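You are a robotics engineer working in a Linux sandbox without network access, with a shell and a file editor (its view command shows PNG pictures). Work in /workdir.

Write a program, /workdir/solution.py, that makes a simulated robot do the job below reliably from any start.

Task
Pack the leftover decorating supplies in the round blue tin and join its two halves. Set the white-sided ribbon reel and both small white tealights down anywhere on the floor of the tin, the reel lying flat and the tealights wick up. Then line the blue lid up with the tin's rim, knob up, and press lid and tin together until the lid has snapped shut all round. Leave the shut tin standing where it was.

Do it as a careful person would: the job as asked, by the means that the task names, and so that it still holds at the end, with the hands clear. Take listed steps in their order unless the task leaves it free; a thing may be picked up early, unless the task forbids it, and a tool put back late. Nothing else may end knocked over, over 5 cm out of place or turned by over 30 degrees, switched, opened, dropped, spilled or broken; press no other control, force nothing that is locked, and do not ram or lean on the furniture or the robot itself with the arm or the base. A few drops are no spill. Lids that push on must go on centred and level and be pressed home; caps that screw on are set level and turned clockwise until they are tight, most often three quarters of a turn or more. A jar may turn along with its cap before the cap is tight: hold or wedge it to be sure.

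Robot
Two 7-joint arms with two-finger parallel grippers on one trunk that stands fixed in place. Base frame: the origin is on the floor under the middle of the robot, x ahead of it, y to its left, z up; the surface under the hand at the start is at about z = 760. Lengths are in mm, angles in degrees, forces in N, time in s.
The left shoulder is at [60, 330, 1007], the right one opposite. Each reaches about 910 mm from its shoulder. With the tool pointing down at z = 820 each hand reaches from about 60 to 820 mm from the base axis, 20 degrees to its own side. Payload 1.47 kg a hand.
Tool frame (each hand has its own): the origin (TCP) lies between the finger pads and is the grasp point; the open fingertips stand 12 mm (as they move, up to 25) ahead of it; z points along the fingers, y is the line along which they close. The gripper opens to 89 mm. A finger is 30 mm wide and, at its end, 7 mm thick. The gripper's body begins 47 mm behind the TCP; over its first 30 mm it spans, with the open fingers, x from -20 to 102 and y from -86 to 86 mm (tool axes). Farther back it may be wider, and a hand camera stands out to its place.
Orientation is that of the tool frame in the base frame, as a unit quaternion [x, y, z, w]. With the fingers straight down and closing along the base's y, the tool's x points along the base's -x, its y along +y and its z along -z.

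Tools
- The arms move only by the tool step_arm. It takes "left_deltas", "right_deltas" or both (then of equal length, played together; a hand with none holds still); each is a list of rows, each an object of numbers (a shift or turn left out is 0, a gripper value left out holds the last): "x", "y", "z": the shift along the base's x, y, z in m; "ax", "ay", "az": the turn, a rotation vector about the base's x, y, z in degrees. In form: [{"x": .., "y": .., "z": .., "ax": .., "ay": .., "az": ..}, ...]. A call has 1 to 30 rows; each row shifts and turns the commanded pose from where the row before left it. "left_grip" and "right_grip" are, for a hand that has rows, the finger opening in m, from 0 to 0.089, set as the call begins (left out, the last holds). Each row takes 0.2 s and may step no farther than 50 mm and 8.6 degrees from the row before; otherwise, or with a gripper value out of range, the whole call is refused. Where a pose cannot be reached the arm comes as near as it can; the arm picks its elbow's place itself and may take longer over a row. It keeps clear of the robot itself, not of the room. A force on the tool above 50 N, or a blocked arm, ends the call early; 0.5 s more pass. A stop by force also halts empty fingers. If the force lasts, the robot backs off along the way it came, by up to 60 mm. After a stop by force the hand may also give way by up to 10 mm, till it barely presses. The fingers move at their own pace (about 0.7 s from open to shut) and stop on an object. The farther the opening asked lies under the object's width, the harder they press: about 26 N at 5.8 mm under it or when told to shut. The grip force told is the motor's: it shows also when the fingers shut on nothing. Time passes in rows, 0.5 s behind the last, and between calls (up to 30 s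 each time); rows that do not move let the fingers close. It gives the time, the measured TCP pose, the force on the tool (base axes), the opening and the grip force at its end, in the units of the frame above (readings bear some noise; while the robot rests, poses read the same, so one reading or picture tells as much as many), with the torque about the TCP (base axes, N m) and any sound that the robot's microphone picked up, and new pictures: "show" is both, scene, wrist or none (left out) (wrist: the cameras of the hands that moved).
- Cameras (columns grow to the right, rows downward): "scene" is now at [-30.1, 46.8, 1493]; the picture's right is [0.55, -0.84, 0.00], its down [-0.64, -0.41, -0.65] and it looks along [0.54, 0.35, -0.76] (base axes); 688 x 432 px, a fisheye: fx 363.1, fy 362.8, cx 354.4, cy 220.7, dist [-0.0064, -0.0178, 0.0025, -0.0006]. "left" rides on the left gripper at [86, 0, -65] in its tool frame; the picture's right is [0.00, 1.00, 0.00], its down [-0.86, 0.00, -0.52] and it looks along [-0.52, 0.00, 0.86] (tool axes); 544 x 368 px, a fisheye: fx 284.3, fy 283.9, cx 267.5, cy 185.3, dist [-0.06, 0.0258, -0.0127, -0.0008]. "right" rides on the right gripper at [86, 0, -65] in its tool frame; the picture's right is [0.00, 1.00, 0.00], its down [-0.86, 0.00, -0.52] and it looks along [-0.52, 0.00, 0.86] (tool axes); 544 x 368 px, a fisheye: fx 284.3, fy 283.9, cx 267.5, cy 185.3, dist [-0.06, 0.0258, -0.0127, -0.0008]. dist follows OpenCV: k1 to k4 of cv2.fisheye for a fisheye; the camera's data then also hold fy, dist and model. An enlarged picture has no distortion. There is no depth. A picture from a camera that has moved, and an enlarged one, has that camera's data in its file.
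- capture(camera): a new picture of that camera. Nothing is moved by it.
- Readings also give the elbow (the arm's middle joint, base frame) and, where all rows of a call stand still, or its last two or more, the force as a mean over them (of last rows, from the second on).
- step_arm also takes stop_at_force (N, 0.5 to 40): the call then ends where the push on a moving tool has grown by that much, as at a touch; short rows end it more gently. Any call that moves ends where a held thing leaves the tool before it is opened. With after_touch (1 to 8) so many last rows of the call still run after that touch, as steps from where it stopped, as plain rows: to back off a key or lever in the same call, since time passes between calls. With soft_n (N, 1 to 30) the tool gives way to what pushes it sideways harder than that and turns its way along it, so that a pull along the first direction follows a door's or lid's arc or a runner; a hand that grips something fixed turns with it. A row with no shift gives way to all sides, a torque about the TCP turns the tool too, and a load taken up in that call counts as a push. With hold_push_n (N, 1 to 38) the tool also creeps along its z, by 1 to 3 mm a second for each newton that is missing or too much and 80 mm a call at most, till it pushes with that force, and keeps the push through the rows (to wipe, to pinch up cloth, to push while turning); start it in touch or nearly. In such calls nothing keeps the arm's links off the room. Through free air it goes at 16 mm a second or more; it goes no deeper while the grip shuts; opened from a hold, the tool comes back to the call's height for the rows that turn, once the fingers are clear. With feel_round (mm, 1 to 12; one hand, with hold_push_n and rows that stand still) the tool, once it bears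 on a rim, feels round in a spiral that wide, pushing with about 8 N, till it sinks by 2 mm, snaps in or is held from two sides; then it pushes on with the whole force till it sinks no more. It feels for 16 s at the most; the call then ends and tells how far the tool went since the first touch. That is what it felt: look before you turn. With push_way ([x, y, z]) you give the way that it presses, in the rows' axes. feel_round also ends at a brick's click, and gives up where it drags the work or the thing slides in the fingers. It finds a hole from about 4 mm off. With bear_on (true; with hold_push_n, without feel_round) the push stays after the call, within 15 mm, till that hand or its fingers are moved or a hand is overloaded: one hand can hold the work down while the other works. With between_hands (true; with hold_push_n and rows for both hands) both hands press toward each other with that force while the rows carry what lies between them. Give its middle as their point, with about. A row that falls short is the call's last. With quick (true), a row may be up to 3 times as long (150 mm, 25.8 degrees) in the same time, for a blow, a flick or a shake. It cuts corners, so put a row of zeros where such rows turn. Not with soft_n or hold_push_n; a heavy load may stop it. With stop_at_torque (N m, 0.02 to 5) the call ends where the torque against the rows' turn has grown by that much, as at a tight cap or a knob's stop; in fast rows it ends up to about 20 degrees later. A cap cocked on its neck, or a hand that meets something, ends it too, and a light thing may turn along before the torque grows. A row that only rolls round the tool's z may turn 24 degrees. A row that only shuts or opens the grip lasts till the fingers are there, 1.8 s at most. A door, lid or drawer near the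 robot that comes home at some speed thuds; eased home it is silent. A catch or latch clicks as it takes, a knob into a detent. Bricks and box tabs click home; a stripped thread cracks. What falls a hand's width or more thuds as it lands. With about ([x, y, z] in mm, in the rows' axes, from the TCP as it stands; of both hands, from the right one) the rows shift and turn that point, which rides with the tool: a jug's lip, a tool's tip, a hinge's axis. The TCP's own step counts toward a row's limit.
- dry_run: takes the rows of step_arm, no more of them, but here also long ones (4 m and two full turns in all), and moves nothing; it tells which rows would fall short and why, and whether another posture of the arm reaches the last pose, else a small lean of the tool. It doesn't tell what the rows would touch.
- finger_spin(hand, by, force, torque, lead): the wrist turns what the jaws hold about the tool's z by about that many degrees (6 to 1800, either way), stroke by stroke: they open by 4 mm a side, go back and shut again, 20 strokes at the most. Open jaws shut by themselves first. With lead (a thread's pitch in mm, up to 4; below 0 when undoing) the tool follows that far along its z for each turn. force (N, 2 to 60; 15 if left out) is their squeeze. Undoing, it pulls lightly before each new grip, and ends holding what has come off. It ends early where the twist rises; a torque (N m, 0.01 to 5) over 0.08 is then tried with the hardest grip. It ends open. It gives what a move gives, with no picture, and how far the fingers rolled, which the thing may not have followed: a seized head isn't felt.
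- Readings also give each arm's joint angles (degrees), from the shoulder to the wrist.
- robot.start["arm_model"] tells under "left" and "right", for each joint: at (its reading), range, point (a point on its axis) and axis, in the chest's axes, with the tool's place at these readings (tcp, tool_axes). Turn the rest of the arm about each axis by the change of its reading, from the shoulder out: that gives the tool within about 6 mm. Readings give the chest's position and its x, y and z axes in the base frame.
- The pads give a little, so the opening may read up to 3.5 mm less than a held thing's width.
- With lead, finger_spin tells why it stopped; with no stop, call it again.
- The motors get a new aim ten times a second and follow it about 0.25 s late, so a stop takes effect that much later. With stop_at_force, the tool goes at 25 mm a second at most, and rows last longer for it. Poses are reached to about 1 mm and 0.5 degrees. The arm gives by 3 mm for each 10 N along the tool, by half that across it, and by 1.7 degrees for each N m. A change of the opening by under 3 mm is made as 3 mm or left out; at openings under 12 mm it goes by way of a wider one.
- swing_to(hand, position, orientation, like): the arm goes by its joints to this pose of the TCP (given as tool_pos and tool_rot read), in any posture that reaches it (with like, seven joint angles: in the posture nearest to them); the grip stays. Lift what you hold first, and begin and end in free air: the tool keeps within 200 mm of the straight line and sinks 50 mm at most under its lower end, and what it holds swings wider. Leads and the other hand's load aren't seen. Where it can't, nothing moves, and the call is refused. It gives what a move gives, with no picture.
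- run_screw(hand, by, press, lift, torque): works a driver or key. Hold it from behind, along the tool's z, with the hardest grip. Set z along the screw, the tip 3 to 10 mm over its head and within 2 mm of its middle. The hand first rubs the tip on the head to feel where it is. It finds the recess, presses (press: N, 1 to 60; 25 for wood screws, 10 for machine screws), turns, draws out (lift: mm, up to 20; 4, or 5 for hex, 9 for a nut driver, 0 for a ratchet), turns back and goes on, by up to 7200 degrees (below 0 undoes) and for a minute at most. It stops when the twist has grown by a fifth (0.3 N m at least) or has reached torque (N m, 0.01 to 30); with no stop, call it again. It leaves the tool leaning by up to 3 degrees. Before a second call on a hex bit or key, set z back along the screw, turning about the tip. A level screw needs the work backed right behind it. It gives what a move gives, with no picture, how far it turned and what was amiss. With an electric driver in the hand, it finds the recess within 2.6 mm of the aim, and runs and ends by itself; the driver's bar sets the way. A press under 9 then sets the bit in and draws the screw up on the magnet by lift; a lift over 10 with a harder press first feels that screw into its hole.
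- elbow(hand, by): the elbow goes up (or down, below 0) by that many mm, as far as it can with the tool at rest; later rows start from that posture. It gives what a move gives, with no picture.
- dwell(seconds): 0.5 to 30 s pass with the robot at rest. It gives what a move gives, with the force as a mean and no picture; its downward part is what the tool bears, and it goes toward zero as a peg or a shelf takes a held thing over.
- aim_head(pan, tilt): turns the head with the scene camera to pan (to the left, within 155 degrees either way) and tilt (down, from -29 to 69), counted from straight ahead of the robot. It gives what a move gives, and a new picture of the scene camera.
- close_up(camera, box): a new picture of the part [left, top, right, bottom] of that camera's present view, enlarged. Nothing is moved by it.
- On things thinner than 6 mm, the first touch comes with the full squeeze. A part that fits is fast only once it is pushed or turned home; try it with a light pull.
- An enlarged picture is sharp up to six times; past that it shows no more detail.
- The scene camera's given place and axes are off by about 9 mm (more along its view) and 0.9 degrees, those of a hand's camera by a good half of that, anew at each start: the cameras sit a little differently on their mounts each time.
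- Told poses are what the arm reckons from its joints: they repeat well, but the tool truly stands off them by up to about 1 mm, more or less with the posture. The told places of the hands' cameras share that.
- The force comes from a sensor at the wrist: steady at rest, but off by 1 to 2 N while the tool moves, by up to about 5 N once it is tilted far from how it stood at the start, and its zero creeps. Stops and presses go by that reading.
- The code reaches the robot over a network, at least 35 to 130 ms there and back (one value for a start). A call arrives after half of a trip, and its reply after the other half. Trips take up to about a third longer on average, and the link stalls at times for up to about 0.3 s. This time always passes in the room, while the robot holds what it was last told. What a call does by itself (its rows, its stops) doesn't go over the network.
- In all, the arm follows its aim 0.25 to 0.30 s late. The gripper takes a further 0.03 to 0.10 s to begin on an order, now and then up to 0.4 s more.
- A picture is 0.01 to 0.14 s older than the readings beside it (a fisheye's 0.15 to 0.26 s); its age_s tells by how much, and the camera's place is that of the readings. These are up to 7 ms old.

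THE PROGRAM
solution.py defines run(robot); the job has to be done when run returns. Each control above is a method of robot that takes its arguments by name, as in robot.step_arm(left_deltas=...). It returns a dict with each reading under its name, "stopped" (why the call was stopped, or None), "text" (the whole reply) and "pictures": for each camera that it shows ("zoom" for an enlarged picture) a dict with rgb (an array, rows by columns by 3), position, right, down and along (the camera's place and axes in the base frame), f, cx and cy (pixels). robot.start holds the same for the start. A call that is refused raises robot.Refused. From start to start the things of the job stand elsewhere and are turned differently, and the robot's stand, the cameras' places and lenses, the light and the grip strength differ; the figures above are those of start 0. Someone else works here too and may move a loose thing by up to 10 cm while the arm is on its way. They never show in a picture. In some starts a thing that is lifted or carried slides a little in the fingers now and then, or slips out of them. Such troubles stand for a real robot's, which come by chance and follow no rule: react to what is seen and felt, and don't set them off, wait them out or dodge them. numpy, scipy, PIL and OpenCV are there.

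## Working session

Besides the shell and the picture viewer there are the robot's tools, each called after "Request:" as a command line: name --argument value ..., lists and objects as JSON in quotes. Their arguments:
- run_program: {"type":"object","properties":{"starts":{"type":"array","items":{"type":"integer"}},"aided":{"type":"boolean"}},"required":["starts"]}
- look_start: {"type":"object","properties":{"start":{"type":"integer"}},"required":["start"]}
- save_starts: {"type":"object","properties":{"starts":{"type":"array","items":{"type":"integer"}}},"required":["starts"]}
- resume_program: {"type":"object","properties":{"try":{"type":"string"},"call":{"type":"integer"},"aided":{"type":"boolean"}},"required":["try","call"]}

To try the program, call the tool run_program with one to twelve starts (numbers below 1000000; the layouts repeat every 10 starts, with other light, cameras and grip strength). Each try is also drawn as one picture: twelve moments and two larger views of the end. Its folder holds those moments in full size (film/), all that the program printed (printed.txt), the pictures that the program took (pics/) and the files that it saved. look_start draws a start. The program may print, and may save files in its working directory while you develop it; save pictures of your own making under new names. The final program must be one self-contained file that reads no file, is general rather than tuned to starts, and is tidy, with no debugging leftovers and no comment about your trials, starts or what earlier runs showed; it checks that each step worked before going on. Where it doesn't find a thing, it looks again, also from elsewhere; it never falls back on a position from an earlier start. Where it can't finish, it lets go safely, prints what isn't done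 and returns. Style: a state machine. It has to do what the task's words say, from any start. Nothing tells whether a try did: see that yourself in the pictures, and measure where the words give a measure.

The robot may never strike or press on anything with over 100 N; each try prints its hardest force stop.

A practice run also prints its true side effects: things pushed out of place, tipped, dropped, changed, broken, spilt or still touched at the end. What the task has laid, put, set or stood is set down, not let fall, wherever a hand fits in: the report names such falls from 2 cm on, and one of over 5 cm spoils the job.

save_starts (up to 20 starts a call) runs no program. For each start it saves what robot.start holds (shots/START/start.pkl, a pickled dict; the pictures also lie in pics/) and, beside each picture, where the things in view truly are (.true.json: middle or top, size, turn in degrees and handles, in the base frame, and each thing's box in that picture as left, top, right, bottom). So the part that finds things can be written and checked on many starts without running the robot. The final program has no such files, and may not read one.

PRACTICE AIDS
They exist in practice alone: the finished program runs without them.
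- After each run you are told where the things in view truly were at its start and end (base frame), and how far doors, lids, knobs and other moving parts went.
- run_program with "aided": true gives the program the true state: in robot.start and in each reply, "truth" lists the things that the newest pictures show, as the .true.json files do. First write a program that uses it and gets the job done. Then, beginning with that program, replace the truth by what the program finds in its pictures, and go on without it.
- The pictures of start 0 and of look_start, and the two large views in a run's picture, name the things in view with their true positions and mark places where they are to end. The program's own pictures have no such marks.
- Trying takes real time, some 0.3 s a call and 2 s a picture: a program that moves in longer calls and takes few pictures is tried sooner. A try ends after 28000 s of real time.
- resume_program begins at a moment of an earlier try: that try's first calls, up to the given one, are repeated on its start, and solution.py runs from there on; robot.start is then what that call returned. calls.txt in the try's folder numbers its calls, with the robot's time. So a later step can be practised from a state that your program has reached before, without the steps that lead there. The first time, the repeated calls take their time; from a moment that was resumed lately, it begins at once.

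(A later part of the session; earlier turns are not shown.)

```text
    want [ 330 -420 1000] -35 [18.1, -44.8, -27.9, 144.2, -19.8, 77.9, -142.8]
{'stopped': None, 'text': 'left hand would fall short: row 1 (row 1: the arm is stretched; short by 297.0 mm and 0.0 degrees; no clear posture reaches the last pose from here)', 'left hand would fall short': 'row 1 (row 1: the arm is stretched; short by 297.0 mm and 0.0 degrees; no clear posture reaches the last pose from here)', 'pictures': {}}
{'stopped': None, 'text': 'every row is in reach', 'every row is in reach': '', 'pictures': {}}

start 3: the program ran to its end; ended at 81 s after 61 calls; force stops 0; side effects: none; picture: runs/008_start3/film.png
truly, at the start (base frame, mm): ribbon reel middle [402.0, 129.0, 771.0], turned 175.0 degrees; craft tin top [540.0, -20.0, 764.0], turned -90.0 degrees; tealight middle [601.0, 122.0, 768.0], turned -94.0 degrees; tealight middle [682.0, -61.0, 768.0], turned -7.0 degrees; craft tin middle [540.0, -20.0, 785.0], turned -90.0 degrees; lid middle [510.0, -240.0, 777.0], turned -90.0 degrees; tripod leg middle [671.0, -159.0, 786.0], turned to -0.0 degrees (shut 0.0, open 62.0); table tripod middle [714.0, -216.0, 827.0], turned 8.0 degrees; tripod leg middle [687.0, -282.0, 786.0], turned to -0.0 degrees (shut 0.0, open 62.0)
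truly, at the end (base frame, mm): ribbon reel middle [402.0, 129.0, 771.0], turned 175.0 degrees; craft tin top [540.0, -20.0, 764.0], turned -90.0 degrees; tealight middle [601.0, 122.0, 768.0], turned -94.0 degrees; tealight middle [682.0, -61.0, 768.0], turned -7.0 degrees; craft tin middle [540.0, -20.0, 785.0], turned -90.0 degrees; lid middle [510.0, -240.0, 777.0], turned -90.0 degrees; tripod leg middle [687.0, -282.0, 786.0], turned to -0.0 degrees (shut 0.0, open 62.0)
truly, parts that move: tripod leg turns from 0 (shut) to 62 (open) degrees: -0 at the start, -0 to -0 on the way, -0 at the end; tripod leg turns from 0 (shut) to 62 (open) degrees: -0 at the start, -0 to -0 on the way, -0 at the end; tripod leg turns from 0 (shut) to 62 (open) degrees: -0 at the start, -0 to -0 on the way, -0 at the end; tripod leg turns from 0 (shut) to 62 (open) degrees: -0 at the start, -0 to -0 on the way, -0 at the end
-0.03, 0.0, -0.02] w=88.8 gf=0.0 stop=None
    want [620. -39. 930.] 3 [55.0, 40.9, -41.9, 74.6, 27.0, 74.7, -170.4]
t=63.9 right pos=[601.4, -96.1, 929.4] rot=[-0.031, 1.0, 0.001, 0.001] F=[0.1, 0.2, 0.0] M=[-0.04, 0.02, -0.01] w=88.8 gf=0.0 stop=None
    want [602. -96. 930.] 3 [57.6, 31.6, -44.1, 89.5, 23.2, 68.1, -174.4]
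t=65.4 right pos=[656.7, -121.6, 930.4] rot=[-0.026, 1.0, -0.001, 0.0] F=[0.0, 0.3, 0.0] M=[-0.04, 0.0, -0.01] w=88.8 gf=0.1 stop=None
    want [ 656. -121.  930.] 3 [42.3, 38.5, -34.2, 74.9, 21.4, 72.9, -175.2]
t=67.8 right pos=[509.2, -239.0, 940.0] rot=[0.073, 0.997, 0.003, 0.0] F=[0.1, 0.2, -0.1] M=[-0.03, 0.02, -0.01] w=88.8 gf=0.0 stop=None
    want [ 510. -240.  940.] -9 [53.5, -0.7, -42.1, 122.2, -0.3, 58.3, -160.0]
t=69.6 right pos=[510.6, -240.5, 849.7] rot=[0.077, 0.997, -0.003, -0.001] F=[0.1, 0.1, 0.1] M=[-0.02, 0.01, -0.01] w=88.8 gf=0.1 stop=None
    want [ 510. -240.  850.] -9 [54.7, 10.7, -44.0, 128.3, 10.2, 44.6, -167.3]
t=71.3 right pos=[509.9, -239.9, 940.4] rot=[0.077, 0.997, -0.003, -0.001] F=[0.1, 0.2, -0.2] M=[-0.03, 0.01, -0.02] w=88.8 gf=0.0 stop=None
    want [ 510. -240.  940.] -9 [55.7, -0.4, -44.2, 121.8, -0.6, 58.7, -159.3]
t=73.8 right pos=[539.9, -19.4, 939.7] rot=[-0.115, 0.993, 0.004, 0.001] F=[-0.1, 0.1, 0.0] M=[-0.02, -0.01, -0.01] w=88.8 gf=0.0 stop=None
    want [540. -20. 940.] 13 [59.6, 23.6, -32.2, 94.5, 13.9, 65.7, -169.4]
t=75.4 right pos=[540.2, -20.6, 844.0] rot=[-0.111, 0.994, -0.001, 0.001] F=[-0.1, 0.3, 0.2] M=[-0.04, -0.02, -0.01] w=88.8 gf=0.0 stop=None
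    want [540. -20. 844.] 13 [59.1, 30.5, -30.5, 101.4, 18.6, 53.2, -172.0]
t=77.2 right pos=[539.8, -19.4, 940.0] rot=[-0.11, 0.994, 0.0, -0.001] F=[0.0, 0.1, -0.1] M=[-0.03, 0.0, -0.02] w=88.8 gf=0.1 stop=None
    want [540. -20. 940.] 13 [58.7, 23.5, -31.1, 94.1, 13.1, 66.0, -168.2]
t=81.0 right pos=[329.1, -421.0, 1000.1] rot=[0.299, 0.954, 0.001, 0.001] F=[0.0, 0.2, 0.0] M=[-0.03, -0.01, -0.02] w=88.8 gf=0.1 stop=None
    want [ 330 -420 1000] -35 [31.3, -51.1, -36.6, 143.4, -27.9, 82.3, -134.8]
{'stopped': None, 'text': 'left hand would fall short: row 1 (row 1: the arm is stretched; short by 298.0 mm and 0.0 degrees; no clear posture reaches the last pose from here)', 'left hand would fall short': 'row 1 (row 1: the arm is stretched; short by 298.0 mm and 0.0 degrees; no clear posture reaches the last pose from here)', 'pictures': {}}
{'stopped': None, 'text': 'every row is in reach', 'every row is in reach': '', 'pictures': {}}

start 4: the program ran to its end; ended at 82 s after 61 calls; force stops 0; side effects: none; picture: runs/008_start4/film.png
truly, at the start (base frame, mm): ribbon reel middle [441.0, 322.0, 771.0], turned 176.0 degrees; craft tin top [563.0, 24.0, 764.0], turned 63.0 degrees; tealight middle [600.0, 249.0, 768.0], turned 177.0 degrees; tealight middle [728.0, 36.0, 768.0], turned -86.0 degrees; craft tin middle [563.0, 24.0, 785.0], turned 63.0 degrees; lid middle [560.0, -190.0, 777.0], turned -90.0 degrees; tripod leg middle [737.0, -232.0, 786.0], turned to -0.0 degrees (shut 0.0, open 62.0); table tripod middle [764.0, -166.0, 827.0], turned 8.0 degrees; tripod leg middle [721.0, -109.0, 786.0], turned to -0.0 degrees (shut 0.0, open 62.0); tripod leg middle [836.0, -156.0, 786.0], turned to -0.0 degrees (shut 0.0, open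 62.0)
truly, at the end (base frame, mm): ribbon reel middle [441.0, 322.0, 771.0], turned 176.0 degrees; craft tin top [563.0, 24.0, 764.0], turned 63.0 degrees; tealight middle [600.0, 249.0, 768.0], turned 177.0 degrees; tealight middle [728.0, 36.0, 768.0], turned -86.0 degrees; craft tin middle [563.0, 24.0, 785.0], turned 63.0 degrees; lid middle [560.0, -190.0, 777.0], turned -90.0 degrees
truly, parts that move: tripod leg turns from 0 (shut) to 62 (open) degrees: -0 at the start, -0 to -0 on the way, -0 at the end; tripod leg turns from 0 (shut) to 62 (open) degrees: -0 at the start, -0 to -0 on the way, -0 at the end; tripod leg turns from 0 (shut) to 62 (open) degrees: -0 at the start, -0 to -0 on the way, -0 at the end; tripod leg turns from 0 (shut) to 62 (open) degrees: -0 at the start, -0 to -0 on the way, -0 at the end
-0.1, 0.1] M=[0.02, -0.03, -0.01] w=88.8 gf=0.1 stop=None
    want [ 563.   24. 1000.] -120 [9.7, 33.6, 38.0, 71.9, -19.9, 81.0, -14.3]
t=60.5 right pos=[563.0, 24.9, 870.2] rot=[0.991, 0.132, -0.002, 0.0] F=[0.1, -0.2, 0.0] M=[0.02, 0.01, 0.0] w=88.8 gf=0.1 stop=None
    want [563.  24. 870.] -165 [13.2, 36.9, 29.1, 86.2, -19.1, 62.1, 31.2]
t=66.3 right pos=[562.6, 24.4, 950.2] rot=[-0.131, 0.991, 0.002, 0.001] F=[0.1, -0.1, 0.0] M=[0.02, 0.01, -0.01] w=88.8 gf=0.2 stop=None
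    want [563.  24. 950.] 15 [-4.8, 44.9, 62.0, 77.7, -39.2, 79.9, -138.7]
t=68.7 right pos=[560.4, -189.4, 940.3] rot=[0.037, 0.999, -0.002, -0.001] F=[0.0, 0.0, 0.0] M=[0.0, 0.0, -0.01] w=88.8 gf=0.0 stop=None
    want [ 560. -190.  940.] -4 [-45.8, 27.8, 71.9, 106.5, -28.9, 67.3, -139.8]
t=70.4 right pos=[559.7, -190.0, 849.5] rot=[0.037, 0.999, 0.0, 0.0] F=[-0.1, -0.2, 0.0] M=[0.03, -0.02, -0.01] w=88.8 gf=0.1 stop=None
    want [ 560. -190.  850.] -4 [-40.9, 35.0, 63.9, 112.9, -38.1, 56.6, -134.3]
t=72.3 right pos=[560.1, -190.3, 940.8] rot=[0.037, 0.999, 0.0, 0.0] F=[-0.1, -0.1, 0.2] M=[0.0, -0.01, -0.01] w=88.8 gf=0.1 stop=None
    want [ 560. -190.  940.] -4 [-46.7, 27.9, 72.6, 106.9, -29.0, 67.0, -139.9]
t=74.7 right pos=[562.6, 24.1, 939.4] rot=[-0.131, 0.991, 0.001, -0.002] F=[0.0, -0.2, 0.1] M=[0.03, 0.0, -0.01] w=88.8 gf=0.1 stop=None
    want [563.  24. 940.] 15 [-4.4, 45.1, 60.8, 78.6, -38.8, 78.6, -138.6]
t=76.4 right pos=[563.3, 23.9, 844.2] rot=[-0.131, 0.991, 0.001, 0.0] F=[0.0, -0.1, 0.0] M=[0.0, 0.0, -0.01] w=88.8 gf=0.2 stop=None
    want [563.  24. 844.] 15 [-5.2, 51.3, 57.7, 86.0, -45.2, 68.0, -134.9]
t=78.1 right pos=[562.3, 24.0, 940.2] rot=[-0.131, 0.991, -0.002, 0.002] F=[-0.1, -0.1, 0.1] M=[0.01, -0.01, -0.01] w=88.8 gf=0.0 stop=None
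    want [563.  24. 940.] 15 [-4.7, 45.0, 61.2, 79.0, -39.4, 78.5, -138.3]
t=82.1 right pos=[329.9, -420.0, 1000.2] rot=[0.301, 0.954, 0.0, -0.001] F=[0.0, 0.1, 0.0] M=[-0.01, 0.01, 0.01] w=88.8 gf=0.1 stop=None
    want [ 330 -420 1000] -35 [-130.9, 62.9, 135.2, 141.4, -38.8, 92.2, -121.9]
{'stopped': None, 'text': 'left hand would fall short: row 1 (row 1: the arm is stretched; short by 297.0 mm and 0.0 degrees; no clear posture reaches the last pose from here)', 'left hand would fall short': 'row 1 (row 1: the arm is stretched; short by 297.0 mm and 0.0 degrees; no clear posture reaches the last pose from here)', 'pictures': {}}
{'stopped': None, 'text': 'every row is in reach', 'every row is in reach': '', 'pictures': {}}

start 5: the program ran to its end; ended at 79 s after 61 calls; force stops 0; side effects: none; picture: runs/008_start5/film.png
truly, at the start (base frame, mm): ribbon reel middle [496.0, 182.0, 771.0], turned 92.0 degrees; craft tin top [449.0, -17.0, 764.0], turned 37.0 degrees; tealight middle [372.0, 259.0, 768.0], turned 13.0 degrees; tealight middle [636.0, 69.0, 768.0], turned -10.0 degrees; craft tin middle [449.0, -17.0, 785.0], turned 37.0 degrees; lid middle [510.0, -240.0, 777.0], turned -90.0 degrees; tripod leg middle [671.0, -159.0, 786.0], turned to -0.0 degrees (shut 0.0, open 62.0); table tripod middle [714.0, -216.0, 827.0], turned 8.0 degrees; tripod leg middle [687.0, -282.0, 786.0], turned to -0.0 degrees (shut 0.0, open 62.0); tripod leg middle [786.0, -206.0, 786.0], turned to -0.0 degrees (shut 0.0, open 62.0)
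truly, at the end (base frame, mm): ribbon reel middle [496.0, 182.0, 771.0], turned 92.0 degrees; craft tin top [449.0, -17.0, 764.0], turned 37.0 degrees; tealight middle [372.0, 259.0, 768.0], turned 13.0 degrees; tealight middle [636.0, 69.0, 768.0], turned -10.0 degrees; craft tin middle [449.0, -17.0, 785.0], turned 37.0 degrees; lid middle [510.0, -240.0, 777.0], turned -90.0 degrees; tripod leg middle [687.0, -282.0, 786.0], turned to -0.0 degrees (shut 0.0, open 62.0)
truly, parts that move: tripod leg turns from 0 (shut) to 62 (open) degrees: -0 at the start, -0 to -0 on the way, -0 at the end; tripod leg turns from 0 (shut) to 62 (open) degrees: -0 at the start, -0 to -0 on the way, -0 at the end; tripod leg turns from 0 (shut) to 62 (open) degrees: -0 at the start, -0 to -0 on the way, -0 at the end; tripod leg turns from 0 (shut) to 62 (open) degrees: -0 at the start, -0 to -0 on the way, -0 at the end
[-0.03, -0.03, 0.0] w=88.8 gf=0.0 stop=None
    want [ 449.  -17. 1000.] -116 [112.4, 27.3, -87.1, 104.8, 28.2, 75.5, -45.6]
t=58.4 right pos=[449.1, -18.0, 869.7] rot=[0.987, 0.162, 0.001, 0.0] F=[-0.2, 0.0, 0.1] M=[-0.01, -0.03, 0.0] w=88.8 gf=0.0 stop=None
    want [449. -17. 870.] -161 [106.9, 42.2, -79.2, 115.6, 47.1, 64.2, -12.2]
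t=64.0 right pos=[448.5, -17.6, 950.5] rot=[-0.163, 0.987, 0.003, -0.001] F=[-0.1, -0.2, 0.3] M=[0.03, -0.01, 0.0] w=88.8 gf=0.1 stop=None
    want [449. -17. 950.] 19 [93.6, 11.5, -58.4, 112.0, 11.4, 62.4, -168.4]
t=66.4 right pos=[510.2, -240.0, 940.0] rot=[0.072, 0.997, -0.001, 0.0] F=[-0.2, 0.1, 0.4] M=[-0.02, -0.03, 0.0] w=88.8 gf=0.0 stop=None
    want [ 510. -240.  940.] -9 [79.7, -0.9, -68.1, 121.9, -1.1, 58.4, -159.5]
t=68.0 right pos=[510.1, -240.8, 850.2] rot=[0.077, 0.997, -0.001, 0.0] F=[0.1, 0.2, -0.2] M=[-0.03, 0.01, 0.0] w=88.8 gf=0.1 stop=None
    want [ 510. -240.  850.] -9 [71.3, 15.5, -61.4, 128.2, 18.8, 45.9, -173.8]
t=69.7 right pos=[510.1, -239.4, 939.7] rot=[0.077, 0.997, -0.001, 0.0] F=[0.0, -0.2, 0.3] M=[0.04, -0.01, 0.01] w=88.8 gf=0.0 stop=None
    want [ 510. -240.  940.] -9 [74.1, -0.7, -62.5, 122.0, -0.9, 58.3, -159.1]
t=72.1 right pos=[448.8, -16.4, 940.0] rot=[-0.163, 0.987, 0.0, 0.001] F=[0.2, -0.5, 0.0] M=[0.08, 0.02, 0.0] w=88.8 gf=0.0 stop=None
    want [449. -17. 940.] 19 [85.6, 10.5, -49.3, 113.0, 9.1, 60.3, -166.6]
t=73.7 right pos=[448.9, -17.5, 843.4] rot=[-0.164, 0.986, 0.002, -0.001] F=[-0.1, 0.2, 0.0] M=[-0.03, -0.02, 0.01] w=88.8 gf=0.1 stop=None
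    want [449. -17. 844.] 19 [81.1, 20.5, -44.6, 119.4, 19.7, 47.5, -174.2]
t=75.3 right pos=[449.8, -16.6, 940.5] rot=[-0.164, 0.986, -0.001, -0.001] F=[0.0, -0.3, 0.0] M=[0.05, 0.01, 0.01] w=88.8 gf=0.0 stop=None
    want [449. -17. 940.] 19 [83.1, 10.4, -46.9, 112.5, 8.7, 60.8, -166.4]
t=78.9 right pos=[329.3, -420.0, 1000.5] rot=[0.301, 0.954, 0.001, -0.001] F=[-0.2, 0.1, 0.2] M=[0.0, -0.04, 0.0] w=88.8 gf=0.0 stop=None
    want [ 330 -420 1000] -35 [40.6, -56.5, -41.4, 142.4, -33.4, 86.8, -128.2]
{'stopped': None, 'text': 'left hand would fall short: row 1 (row 1: the arm is stretched; short by 296.0 mm and 0.0 degrees; no clear posture reaches the last pose from here)', 'left hand would fall short': 'row 1 (row 1: the arm is stretched; short by 296.0 mm and 0.0 degrees; no clear posture reaches the last pose from here)', 'pictures': {}}
{'stopped': None, 'text': 'every row is in reach', 'every row is in reach': '', 'pictures': {}}

start 6: the program ran to its end; ended at 80 s after 61 calls; force stops 0; side effects: none; picture: runs/008_start6/film.png
truly, at the start (base frame, mm): ribbon reel middle [466.0, 245.0, 771.0], turned -90.0 degrees; craft tin top [462.0, -18.0, 764.0], turned 36.0 degrees; tealight middle [571.0, 232.0, 768.0], turned -15.0 degrees; tealight middle [645.0, -249.0, 768.0], turned -164.0 degrees; craft tin middle [462.0, -18.0, 785.0], turned 36.0 degrees; lid middle [510.0, -240.0, 777.0], turned -90.0 degrees; tripod leg middle [671.0, -159.0, 786.0], turned to -0.0 degrees (shut 0.0, open 62.0); table tripod middle [714.0, -216.0, 827.0], turned 8.0 degrees; tripod leg middle [687.0, -282.0, 786.0], turned to -0.0 degrees (shut 0.0, open 62.0)
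truly, at the end (base frame, mm): ribbon reel middle [466.0, 245.0, 771.0], turned -90.0 degrees; craft tin top [462.0, -18.0, 764.0], turned 36.0 degrees; tealight middle [571.0, 232.0, 768.0], turned -15.0 degrees; tealight middle [645.0, -249.0, 768.0], turned -164.0 degrees; craft tin middle [462.0, -18.0, 785.0], turned 36.0 degrees; lid middle [510.0, -240.0, 777.0], turned -90.0 degrees; tripod leg middle [687.0, -282.0, 786.0], turned to -0.0 degrees (shut 0.0, open 62.0)
truly, parts that move: tripod leg turns from 0 (shut) to 62 (open) degrees: -0 at the start, -0 to -0 on the way, -0 at the end; tripod leg turns from 0 (shut) to 62 (open) degrees: -0 at the start, -0 to -0 on the way, -0 at the end; tripod leg turns from 0 (shut) to 62 (open) degrees: -0 at the start, -0 to -0 on the way, -0 at the end; tripod leg turns from 0 (shut) to 62 (open) degrees: -0 at the start, -0 to -0 on the way, -0 at the end
0.03, 0.0, -0.01] w=88.8 gf=0.0 stop=None
    want [ 619. -207.  930.] -12 [49.6, 28.2, -45.7, 94.7, 21.6, 66.2, -169.4]
t=63.2 right pos=[585.1, -257.1, 930.3] rot=[0.106, 0.994, 0.0, 0.001] F=[-0.1, 0.6, -0.3] M=[-0.09, -0.02, -0.01] w=88.8 gf=0.1 stop=None
    want [ 586. -257.  930.] -12 [53.6, 20.0, -51.4, 106.1, 17.6, 62.1, -172.2]
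t=64.7 right pos=[631.0, -296.9, 930.2] rot=[0.105, 0.994, -0.001, -0.002] F=[-0.1, 0.1, -0.3] M=[-0.02, 0.0, -0.01] w=88.8 gf=0.0 stop=None
    want [ 631. -296.  930.] -12 [33.7, 25.7, -36.8, 94.6, 16.5, 65.6, -175.3]
t=66.6 right pos=[510.5, -239.3, 939.3] rot=[0.074, 0.997, 0.001, -0.001] F=[-0.2, 0.1, 0.0] M=[-0.01, -0.03, 0.0] w=88.8 gf=0.0 stop=None
    want [ 510. -240.  940.] -9 [46.4, -0.1, -35.0, 121.8, 0.0, 58.4, -160.1]
t=68.3 right pos=[510.1, -240.1, 850.4] rot=[0.079, 0.997, 0.0, 0.001] F=[0.0, 0.2, -0.1] M=[-0.04, 0.01, -0.01] w=88.8 gf=0.1 stop=None
    want [ 510. -240.  850.] -9 [44.2, 8.8, -33.3, 128.8, 7.0, 44.0, -164.9]
t=70.0 right pos=[509.9, -240.0, 940.0] rot=[0.074, 0.997, 0.001, 0.001] F=[-0.2, 0.1, -0.1] M=[-0.01, -0.02, -0.01] w=88.8 gf=0.1 stop=None
    want [ 510. -240.  940.] -9 [44.2, -0.5, -32.8, 122.1, -0.3, 58.3, -160.0]
t=72.5 right pos=[462.4, -18.0, 939.9] rot=[-0.154, 0.988, -0.002, 0.0] F=[0.0, 0.1, 0.0] M=[-0.02, 0.0, 0.0] w=88.8 gf=0.0 stop=None
    want [462. -18. 940.] 18 [59.5, 9.6, -23.0, 110.6, 4.1, 60.7, -162.9]
t=74.1 right pos=[462.3, -18.4, 843.4] rot=[-0.158, 0.987, 0.001, -0.002] F=[-0.2, 0.0, -0.1] M=[0.0, -0.02, 0.01] w=88.8 gf=0.1 stop=None
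    want [462. -18. 844.] 18 [56.7, 17.5, -19.9, 117.5, 8.5, 46.4, -166.5]
t=75.8 right pos=[461.9, -18.5, 940.9] rot=[-0.154, 0.988, 0.001, 0.003] F=[0.0, 0.0, -0.1] M=[0.0, 0.01, 0.0] w=88.8 gf=0.2 stop=None
    want [462. -18. 940.] 18 [56.6, 9.0, -19.8, 111.1, 3.5, 60.2, -162.5]
t=79.4 right pos=[330.5, -419.5, 999.0] rot=[0.299, 0.954, 0.0, -0.004] F=[0.0, 0.1, -0.1] M=[-0.02, 0.0, 0.0] w=88.8 gf=0.0 stop=None
    want [ 330 -420 1000] -35 [25.9, -47.3, -33.3, 143.5, -24.0, 80.1, -138.6]
{'stopped': None, 'text': 'left hand would fall short: row 1 (row 1: the arm is stretched; short by 299.0 mm and 0.0 degrees; no clear posture reaches the last pose from here)', 'left hand would fall short': 'row 1 (row 1: the arm is stretched; short by 299.0 mm and 0.0 degrees; no clear posture reaches the last pose from here)', 'pictures': {}}
{'stopped': None, 'text': 'every row is in reach', 'every row is in reach': '', 'pictures': {}}

start 7: the program ran to its end; ended at 82 s after 61 calls; force stops 0; side effects: none; picture: runs/008_start7/film.png
truly, at the start (base frame, mm): ribbon reel middle [485.0, 347.0, 771.0], turned -173.0 degrees; craft tin top [508.0, 22.0, 764.0], turned 2.0 degrees; tealight middle [599.0, 220.0, 768.0], turned -88.0 degrees; tealight middle [670.0, -50.0, 768.0], turned -90.0 degrees; craft tin middle [508.0, 22.0, 785.0], turned 2.0 degrees; lid middle [510.0, -190.0, 777.0], turned -90.0 degrees; tripod leg middle [671.0, -109.0, 786.0], turned to -0.0 degrees (shut 0.0, open 62.0); table tripod middle [714.0, -166.0, 827.0], turned 8.0 degrees; tripod leg middle [687.0, -232.0, 786.0], turned to -0.0 degrees (shut 0.0, open 62.0)
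truly, at the end (base frame, mm): ribbon reel middle [485.0, 347.0, 771.0], turned -173.0 degrees; craft tin top [508.0, 22.0, 764.0], turned 2.0 degrees; tealight middle [599.0, 220.0, 768.0], turned -88.0 degrees; tealight middle [670.0, -50.0, 768.0], turned -90.0 degrees; craft tin middle [508.0, 22.0, 785.0], turned 2.0 degrees; lid middle [510.0, -190.0, 777.0], turned -90.0 degrees
truly, parts that move: tripod leg turns from 0 (shut) to 62 (open) degrees: -0 at the start, -0 to -0 on the way, -0 at the end; tripod leg turns from 0 (shut) to 62 (open) degrees: -0 at the start, -0 to -0 on the way, -0 at the end; tripod leg turns from 0 (shut) to 62 (open) degrees: -0 at the start, -0 to -0 on the way, -0 at the end; tripod leg turns from 0 (shut) to 62 (open) degrees: -0 at the start, -0 to -0 on the way, -0 at the end
0.002] F=[0.1, 0.0, -0.2] M=[-0.01, 0.01, 0.0] w=88.8 gf=0.1 stop=None
    want [614. -26. 930.] 5 [42.5, 35.1, -19.7, 76.2, 11.8, 70.5, -162.1]
t=64.8 right pos=[595.9, -84.0, 929.7] rot=[-0.039, 0.999, 0.0, 0.001] F=[0.0, 0.0, 0.0] M=[-0.01, 0.01, 0.01] w=88.8 gf=0.1 stop=None
    want [596. -84. 930.] 5 [41.2, 26.0, -20.5, 90.3, 9.7, 65.4, -165.9]
t=66.3 right pos=[651.3, -107.7, 930.3] rot=[-0.044, 0.999, 0.001, -0.003] F=[-0.2, -0.1, 0.2] M=[0.01, -0.04, 0.01] w=88.8 gf=0.1 stop=None
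    want [ 651. -108.  930.] 5 [35.3, 35.9, -21.5, 75.2, 13.3, 71.6, -171.7]
t=68.5 right pos=[510.3, -190.2, 939.8] rot=[0.024, 1.0, -0.002, 0.001] F=[-0.1, 0.1, 0.1] M=[-0.02, -0.02, 0.01] w=88.8 gf=0.1 stop=None
    want [ 510. -190.  940.] -3 [41.7, 2.1, -24.6, 119.3, 0.8, 58.7, -160.5]
t=70.3 right pos=[510.1, -190.3, 849.7] rot=[0.024, 1.0, 0.003, 0.002] F=[0.0, 0.0, 0.1] M=[0.0, 0.0, 0.0] w=88.8 gf=0.1 stop=None
    want [ 510. -190.  850.] -3 [39.7, 10.2, -23.0, 126.3, 6.0, 44.2, -164.4]
t=72.1 right pos=[509.5, -190.1, 940.4] rot=[0.024, 1.0, -0.003, 0.0] F=[0.0, 0.1, -0.1] M=[-0.03, 0.01, -0.01] w=88.8 gf=0.1 stop=None
    want [ 510. -190.  940.] -3 [39.8, 2.0, -22.6, 119.3, 0.6, 58.9, -160.3]
t=74.5 right pos=[508.4, 22.9, 939.1] rot=[-0.157, 0.988, 0.002, -0.002] F=[0.0, 0.0, 0.1] M=[0.0, 0.0, 0.0] w=88.8 gf=0.0 stop=None
    want [508.  22. 940.] 18 [51.5, 21.3, -16.0, 94.7, 6.7, 65.0, -164.4]
t=76.2 right pos=[508.0, 21.5, 844.4] rot=[-0.157, 0.988, -0.002, 0.001] F=[-0.1, 0.2, 0.2] M=[-0.04, -0.02, 0.0] w=88.8 gf=0.0 stop=None
    want [508.  22. 844.] 18 [52.2, 27.5, -16.0, 102.1, 8.9, 51.6, -165.8]
t=78.0 right pos=[507.8, 22.2, 939.9] rot=[-0.162, 0.987, 0.001, 0.002] F=[0.0, 0.1, 0.1] M=[-0.02, -0.01, 0.0] w=88.8 gf=0.2 stop=None
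    want [508.  22. 940.] 18 [51.2, 20.8, -15.4, 95.2, 6.0, 64.6, -164.3]
t=81.8 right pos=[329.8, -420.0, 1000.6] rot=[0.302, 0.953, 0.001, -0.001] F=[0.0, 0.0, 0.0] M=[-0.01, -0.01, 0.0] w=88.8 gf=0.1 stop=None
    want [ 330 -420 1000] -35 [22.7, -46.5, -31.1, 143.7, -22.3, 79.2, -140.2]
{'stopped': None, 'text': 'left hand would fall short: row 1 (row 1: the arm is stretched; short by 299.0 mm and 0.0 degrees; no clear posture reaches the last pose from here)', 'left hand would fall short': 'row 1 (row 1: the arm is stretched; short by 299.0 mm and 0.0 degrees; no clear posture reaches the last pose from here)', 'pictures': {}}
{'stopped': None, 'text': 'every row is in reach', 'every row is in reach': '', 'pictures': {}}

start 8: the program ran to its end; ended at 80 s after 61 calls; force stops 0; side effects: none; picture: runs/008_start8/film.png
truly, at the start (base frame, mm): ribbon reel middle [500.0, 359.0, 771.0], turned -87.0 degrees; craft tin top [486.0, 11.0, 764.0], turned -89.0 degrees; tealight middle [546.0, 259.0, 768.0], turned 81.0 degrees; tealight middle [700.0, -269.0, 768.0], turned -91.0 degrees; craft tin middle [486.0, 11.0, 785.0], turned -89.0 degrees; lid middle [560.0, -240.0, 777.0], turned -90.0 degrees
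truly, at the end (base frame, mm): ribbon reel middle [480.0, 285.0, 771.0], turned -84.0 degrees; craft tin top [486.0, 11.0, 764.0], turned -89.0 degrees; tealight middle [546.0, 259.0, 768.0], turned 81.0 degrees; tealight middle [700.0, -269.0, 768.0], turned -91.0 degrees; craft tin middle [486.0, 11.0, 785.0], turned -89.0 degrees; lid middle [560.0, -240.0, 777.0], turned -90.0 degrees
truly, parts that move: tripod leg turns from 0 (shut) to 62 (open) degrees: -0 at the start, -0 to -0 on the way, -0 at the end; tripod leg turns from 0 (shut) to 62 (open) degrees: -0 at the start, -0 to -0 on the way, -0 at the end; tripod leg turns from 0 (shut) to 62 (open) degrees: -0 at the start, -0 to -0 on the way, -0 at the end; tripod leg turns from 0 (shut) to 62 (open) degrees: -0 at the start, -0 to -0 on the way, -0 at the end
.2, 0.0, 0.1] M=[-0.01, 0.02, 0.0] w=88.8 gf=0.0 stop=None
    want [ 676. -226.  930.] -15 [36.4, 38.2, -39.1, 77.6, 24.2, 72.6, -169.3]
t=63.5 right pos=[640.1, -274.8, 930.2] rot=[0.127, 0.992, 0.001, -0.001] F=[0.2, -0.1, 0.0] M=[0.01, 0.03, 0.0] w=88.8 gf=0.0 stop=None
    want [ 640. -275.  930.] -15 [38.2, 29.2, -41.2, 91.5, 20.6, 67.2, -173.0]
t=65.0 right pos=[684.8, -315.6, 929.8] rot=[0.126, 0.992, 0.001, 0.0] F=[0.2, 0.0, -0.1] M=[-0.01, 0.03, 0.01] w=88.8 gf=0.0 stop=None
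    want [ 684. -316.  930.] -15 [24.6, 36.4, -33.3, 78.0, 20.2, 71.4, -175.5]
t=67.1 right pos=[558.9, -239.9, 939.6] rot=[0.085, 0.996, -0.001, 0.002] F=[0.1, -0.2, 0.0] M=[0.02, 0.01, 0.01] w=88.8 gf=0.0 stop=None
    want [ 560. -240.  940.] -10 [41.6, 9.9, -33.2, 111.4, 6.1, 60.2, -164.4]
t=68.8 right pos=[561.0, -240.2, 850.3] rot=[0.085, 0.996, -0.002, 0.0] F=[0.1, 0.0, 0.0] M=[-0.01, 0.02, 0.0] w=88.8 gf=0.0 stop=None
    want [ 560. -240.  850.] -10 [41.6, 18.7, -33.1, 117.1, 13.3, 48.0, -169.4]
t=70.5 right pos=[559.4, -240.1, 939.6] rot=[0.085, 0.996, -0.002, 0.0] F=[0.1, -0.1, 0.0] M=[0.01, 0.01, 0.01] w=88.8 gf=0.0 stop=None
    want [ 560. -240.  940.] -10 [42.3, 10.3, -34.0, 111.0, 6.3, 60.7, -164.6]
t=73.1 right pos=[486.5, 11.4, 939.6] rot=[-0.161, 0.987, 0.003, 0.0] F=[0.2, -0.1, 0.2] M=[0.02, 0.03, 0.0] w=88.8 gf=0.1 stop=None
    want [486.  11. 940.] 19 [56.7, 16.6, -20.4, 101.7, 6.8, 62.7, -164.5]
t=74.7 right pos=[485.1, 11.1, 843.7] rot=[-0.161, 0.987, -0.001, -0.001] F=[0.0, -0.2, 0.2] M=[0.02, 0.0, 0.0] w=88.8 gf=0.1 stop=None
    want [486.  11. 844.] 19 [56.9, 23.8, -20.0, 108.5, 10.4, 49.6, -166.8]
t=76.4 right pos=[486.0, 11.0, 940.2] rot=[-0.165, 0.986, 0.0, 0.002] F=[0.1, -0.1, 0.2] M=[0.01, 0.01, 0.0] w=88.8 gf=0.1 stop=None
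    want [486.  11. 940.] 19 [56.3, 16.4, -19.8, 101.7, 6.2, 62.8, -164.6]
t=80.2 right pos=[330.6, -420.0, 1001.0] rot=[0.302, 0.953, 0.002, 0.0] F=[0.0, 0.1, 0.1] M=[-0.02, 0.0, 0.0] w=88.8 gf=0.0 stop=None
    want [ 330 -420 1000] -35 [25.7, -47.7, -33.1, 143.4, -24.0, 80.1, -138.4]
{'stopped': None, 'text': 'left hand would fall short: row 1 (row 1: the arm is stretched; short by 297.0 mm and 0.0 degrees; no clear posture reaches the last pose from here)', 'left hand would fall short': 'row 1 (row 1: the arm is stretched; short by 297.0 mm and 0.0 degrees; no clear posture reaches the last pose from here)', 'pictures': {}}
{'stopped': None, 'text': 'every row is in reach', 'every row is in reach': '', 'pictures': {}}

start 9: the program ran to its end; ended at 81 s after 61 calls; force stops 0; side effects: none; picture: runs/008_start9/film.png
truly, at the start (base frame, mm): ribbon reel middle [359.0, 168.0, 771.0], turned 91.0 degrees; craft tin top [412.0, -18.0, 764.0], turned 106.0 degrees; tealight middle [475.0, 298.0, 768.0], turned 169.0 degrees; tealight middle [599.0, 79.0, 768.0], turned 12.0 degrees; craft tin middle [412.0, -18.0, 785.0], turned 106.0 degrees; lid middle [460.0, -240.0, 777.0], turned -90.0 degrees; tripod leg middle [621.0, -159.0, 786.0], turned to -0.0 degrees (shut 0.0, open 62.0); table tripod middle [664.0, -216.0, 827.0], turned 8.0 degrees; tripod leg middle [637.0, -282.0, 786.0], turned to -0.0 degrees (shut 0.0, open 62.0); polishing cloth middle [678.0, 383.0, 761.0], its own corners [[571.0, 480.0, 761.0], [579.0, 282.0, 761.0], [778.0, 290.0, 761.0], [770.0, 487.0, 761.0]], 100% lying open; tripod leg middle [736.0, -206.0, 786.0], turned to -0.0 degrees (shut 0.0, open 62.0)
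truly, at the end (base frame, mm): ribbon reel middle [359.0, 168.0, 771.0], turned 91.0 degrees; craft tin top [412.0, -18.0, 764.0], turned 106.0 degrees; tealight middle [475.0, 298.0, 768.0], turned 169.0 degrees; tealight middle [599.0, 79.0, 768.0], turned 12.0 degrees; craft tin middle [412.0, -18.0, 785.0], turned 106.0 degrees; lid middle [460.0, -240.0, 777.0], turned -90.0 degrees; tripod leg middle [637.0, -282.0, 786.0], turned to -0.0 degrees (shut 0.0, open 62.0); polishing cloth middle [678.0, 383.0, 761.0], its own corners [[571.0, 480.0, 761.0], [579.0, 282.0, 761.0], [778.0, 290.0, 761.0], [770.0, 487.0, 761.0]], 100% lying open; table tripod middle [664.0, -216.0, 827.0], turned 8.0 degrees; tripod leg middle [621.0, -159.0, 786.0], turned to -0.0 degrees (shut 0.0, open 62.0)
truly, parts that move: tripod leg turns from 0 (shut) to 62 (open) degrees: -0 at the start, -0 to -0 on the way, -0 at the end; tripod leg turns from 0 (shut) to 62 (open) degrees: -0 at the start, -0 to -0 on the way, -0 at the end; tripod leg turns from 0 (shut) to 62 (open) degrees: -0 at the start, -0 to -0 on the way, -0 at the end
 M=[0.01, -0.04, 0.01] w=88.7 gf=0.1 stop=None
    want [ 412.  -18. 1000.] -113 [131.5, 16.2, -97.1, 112.3, 17.2, 70.4, -38.6]
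t=60.0 right pos=[411.8, -18.6, 869.6] rot=[0.983, 0.186, 0.0, 0.003] F=[0.2, 0.1, -0.5] M=[-0.01, 0.03, 0.01] w=88.7 gf=0.1 stop=None
    want [412. -18. 870.] -158 [114.7, 31.3, -79.2, 122.9, 37.2, 56.9, -6.7]
t=65.8 right pos=[412.2, -18.6, 951.1] rot=[-0.188, 0.982, -0.003, 0.001] F=[0.1, 0.2, -0.5] M=[-0.02, 0.02, 0.0] w=88.7 gf=0.1 stop=None
    want [412. -18. 950.] 22 [98.9, 2.0, -57.8, 118.4, 1.6, 60.6, -161.4]
t=68.2 right pos=[459.5, -239.9, 939.4] rot=[0.062, 0.998, 0.002, 0.0] F=[0.1, -0.2, 0.1] M=[0.04, 0.02, 0.0] w=88.7 gf=0.0 stop=None
    want [ 460. -240.  940.] -7 [81.3, -22.9, -63.4, 131.1, -23.1, 61.6, -141.6]
t=69.9 right pos=[460.3, -239.6, 849.7] rot=[0.066, 0.998, -0.003, 0.001] F=[0.1, 0.1, -0.3] M=[-0.01, 0.02, 0.0] w=88.7 gf=0.0 stop=None
    want [ 460. -240.  850.] -7 [99.6, -10.6, -86.5, 138.6, -16.0, 43.3, -147.5]
t=71.6 right pos=[459.8, -240.0, 940.1] rot=[0.062, 0.998, 0.002, 0.0] F=[0.0, -0.2, -0.2] M=[0.03, 0.0, 0.0] w=88.7 gf=0.0 stop=None
    want [ 460. -240.  940.] -7 [80.8, -22.5, -63.0, 131.1, -22.7, 61.5, -142.0]
t=74.1 right pos=[412.1, -17.7, 940.1] rot=[-0.185, 0.983, -0.001, -0.001] F=[0.0, 0.1, -0.4] M=[-0.01, -0.01, 0.0] w=88.7 gf=0.1 stop=None
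    want [412. -18. 940.] 22 [104.0, 4.3, -63.6, 119.2, 4.4, 59.2, -163.1]
t=75.7 right pos=[412.6, -18.7, 843.8] rot=[-0.187, 0.982, 0.0, 0.001] F=[0.1, 0.1, -0.1] M=[0.0, 0.02, 0.0] w=88.7 gf=0.1 stop=None
    want [412. -18. 844.] 22 [94.8, 17.2, -54.8, 126.0, 19.7, 45.5, -174.4]
t=77.4 right pos=[412.0, -18.1, 940.8] rot=[-0.187, 0.982, 0.0, -0.001] F=[-0.3, -0.1, -0.4] M=[0.02, -0.04, -0.01] w=88.7 gf=0.1 stop=None
    want [412. -18. 940.] 22 [99.6, 3.3, -58.9, 119.4, 3.4, 59.0, -162.5]
t=80.8 right pos=[330.0, -420.2, 999.2] rot=[0.302, 0.953, 0.001, -0.001] F=[-0.3, 0.1, -0.4] M=[0.0, -0.05, 0.0] w=88.7 gf=0.1 stop=None
    want [ 330 -420 1000] -35 [45.4, -59.9, -43.6, 141.9, -36.5, 89.5, -124.6]
{'stopped': None, 'text': 'left hand would fall short: row 1 (row 1: the arm is stretched; short by 298.0 mm and 0.0 degrees; no clear posture reaches the last pose from here)', 'left hand would fall short': 'row 1 (row 1: the arm is stretched; short by 298.0 mm and 0.0 degrees; no clear posture reaches the last pose from here)', 'pictures': {}}
{'stopped': None, 'text': 'every row is in reach', 'every row is in reach': '', 'pictures': {}}
```

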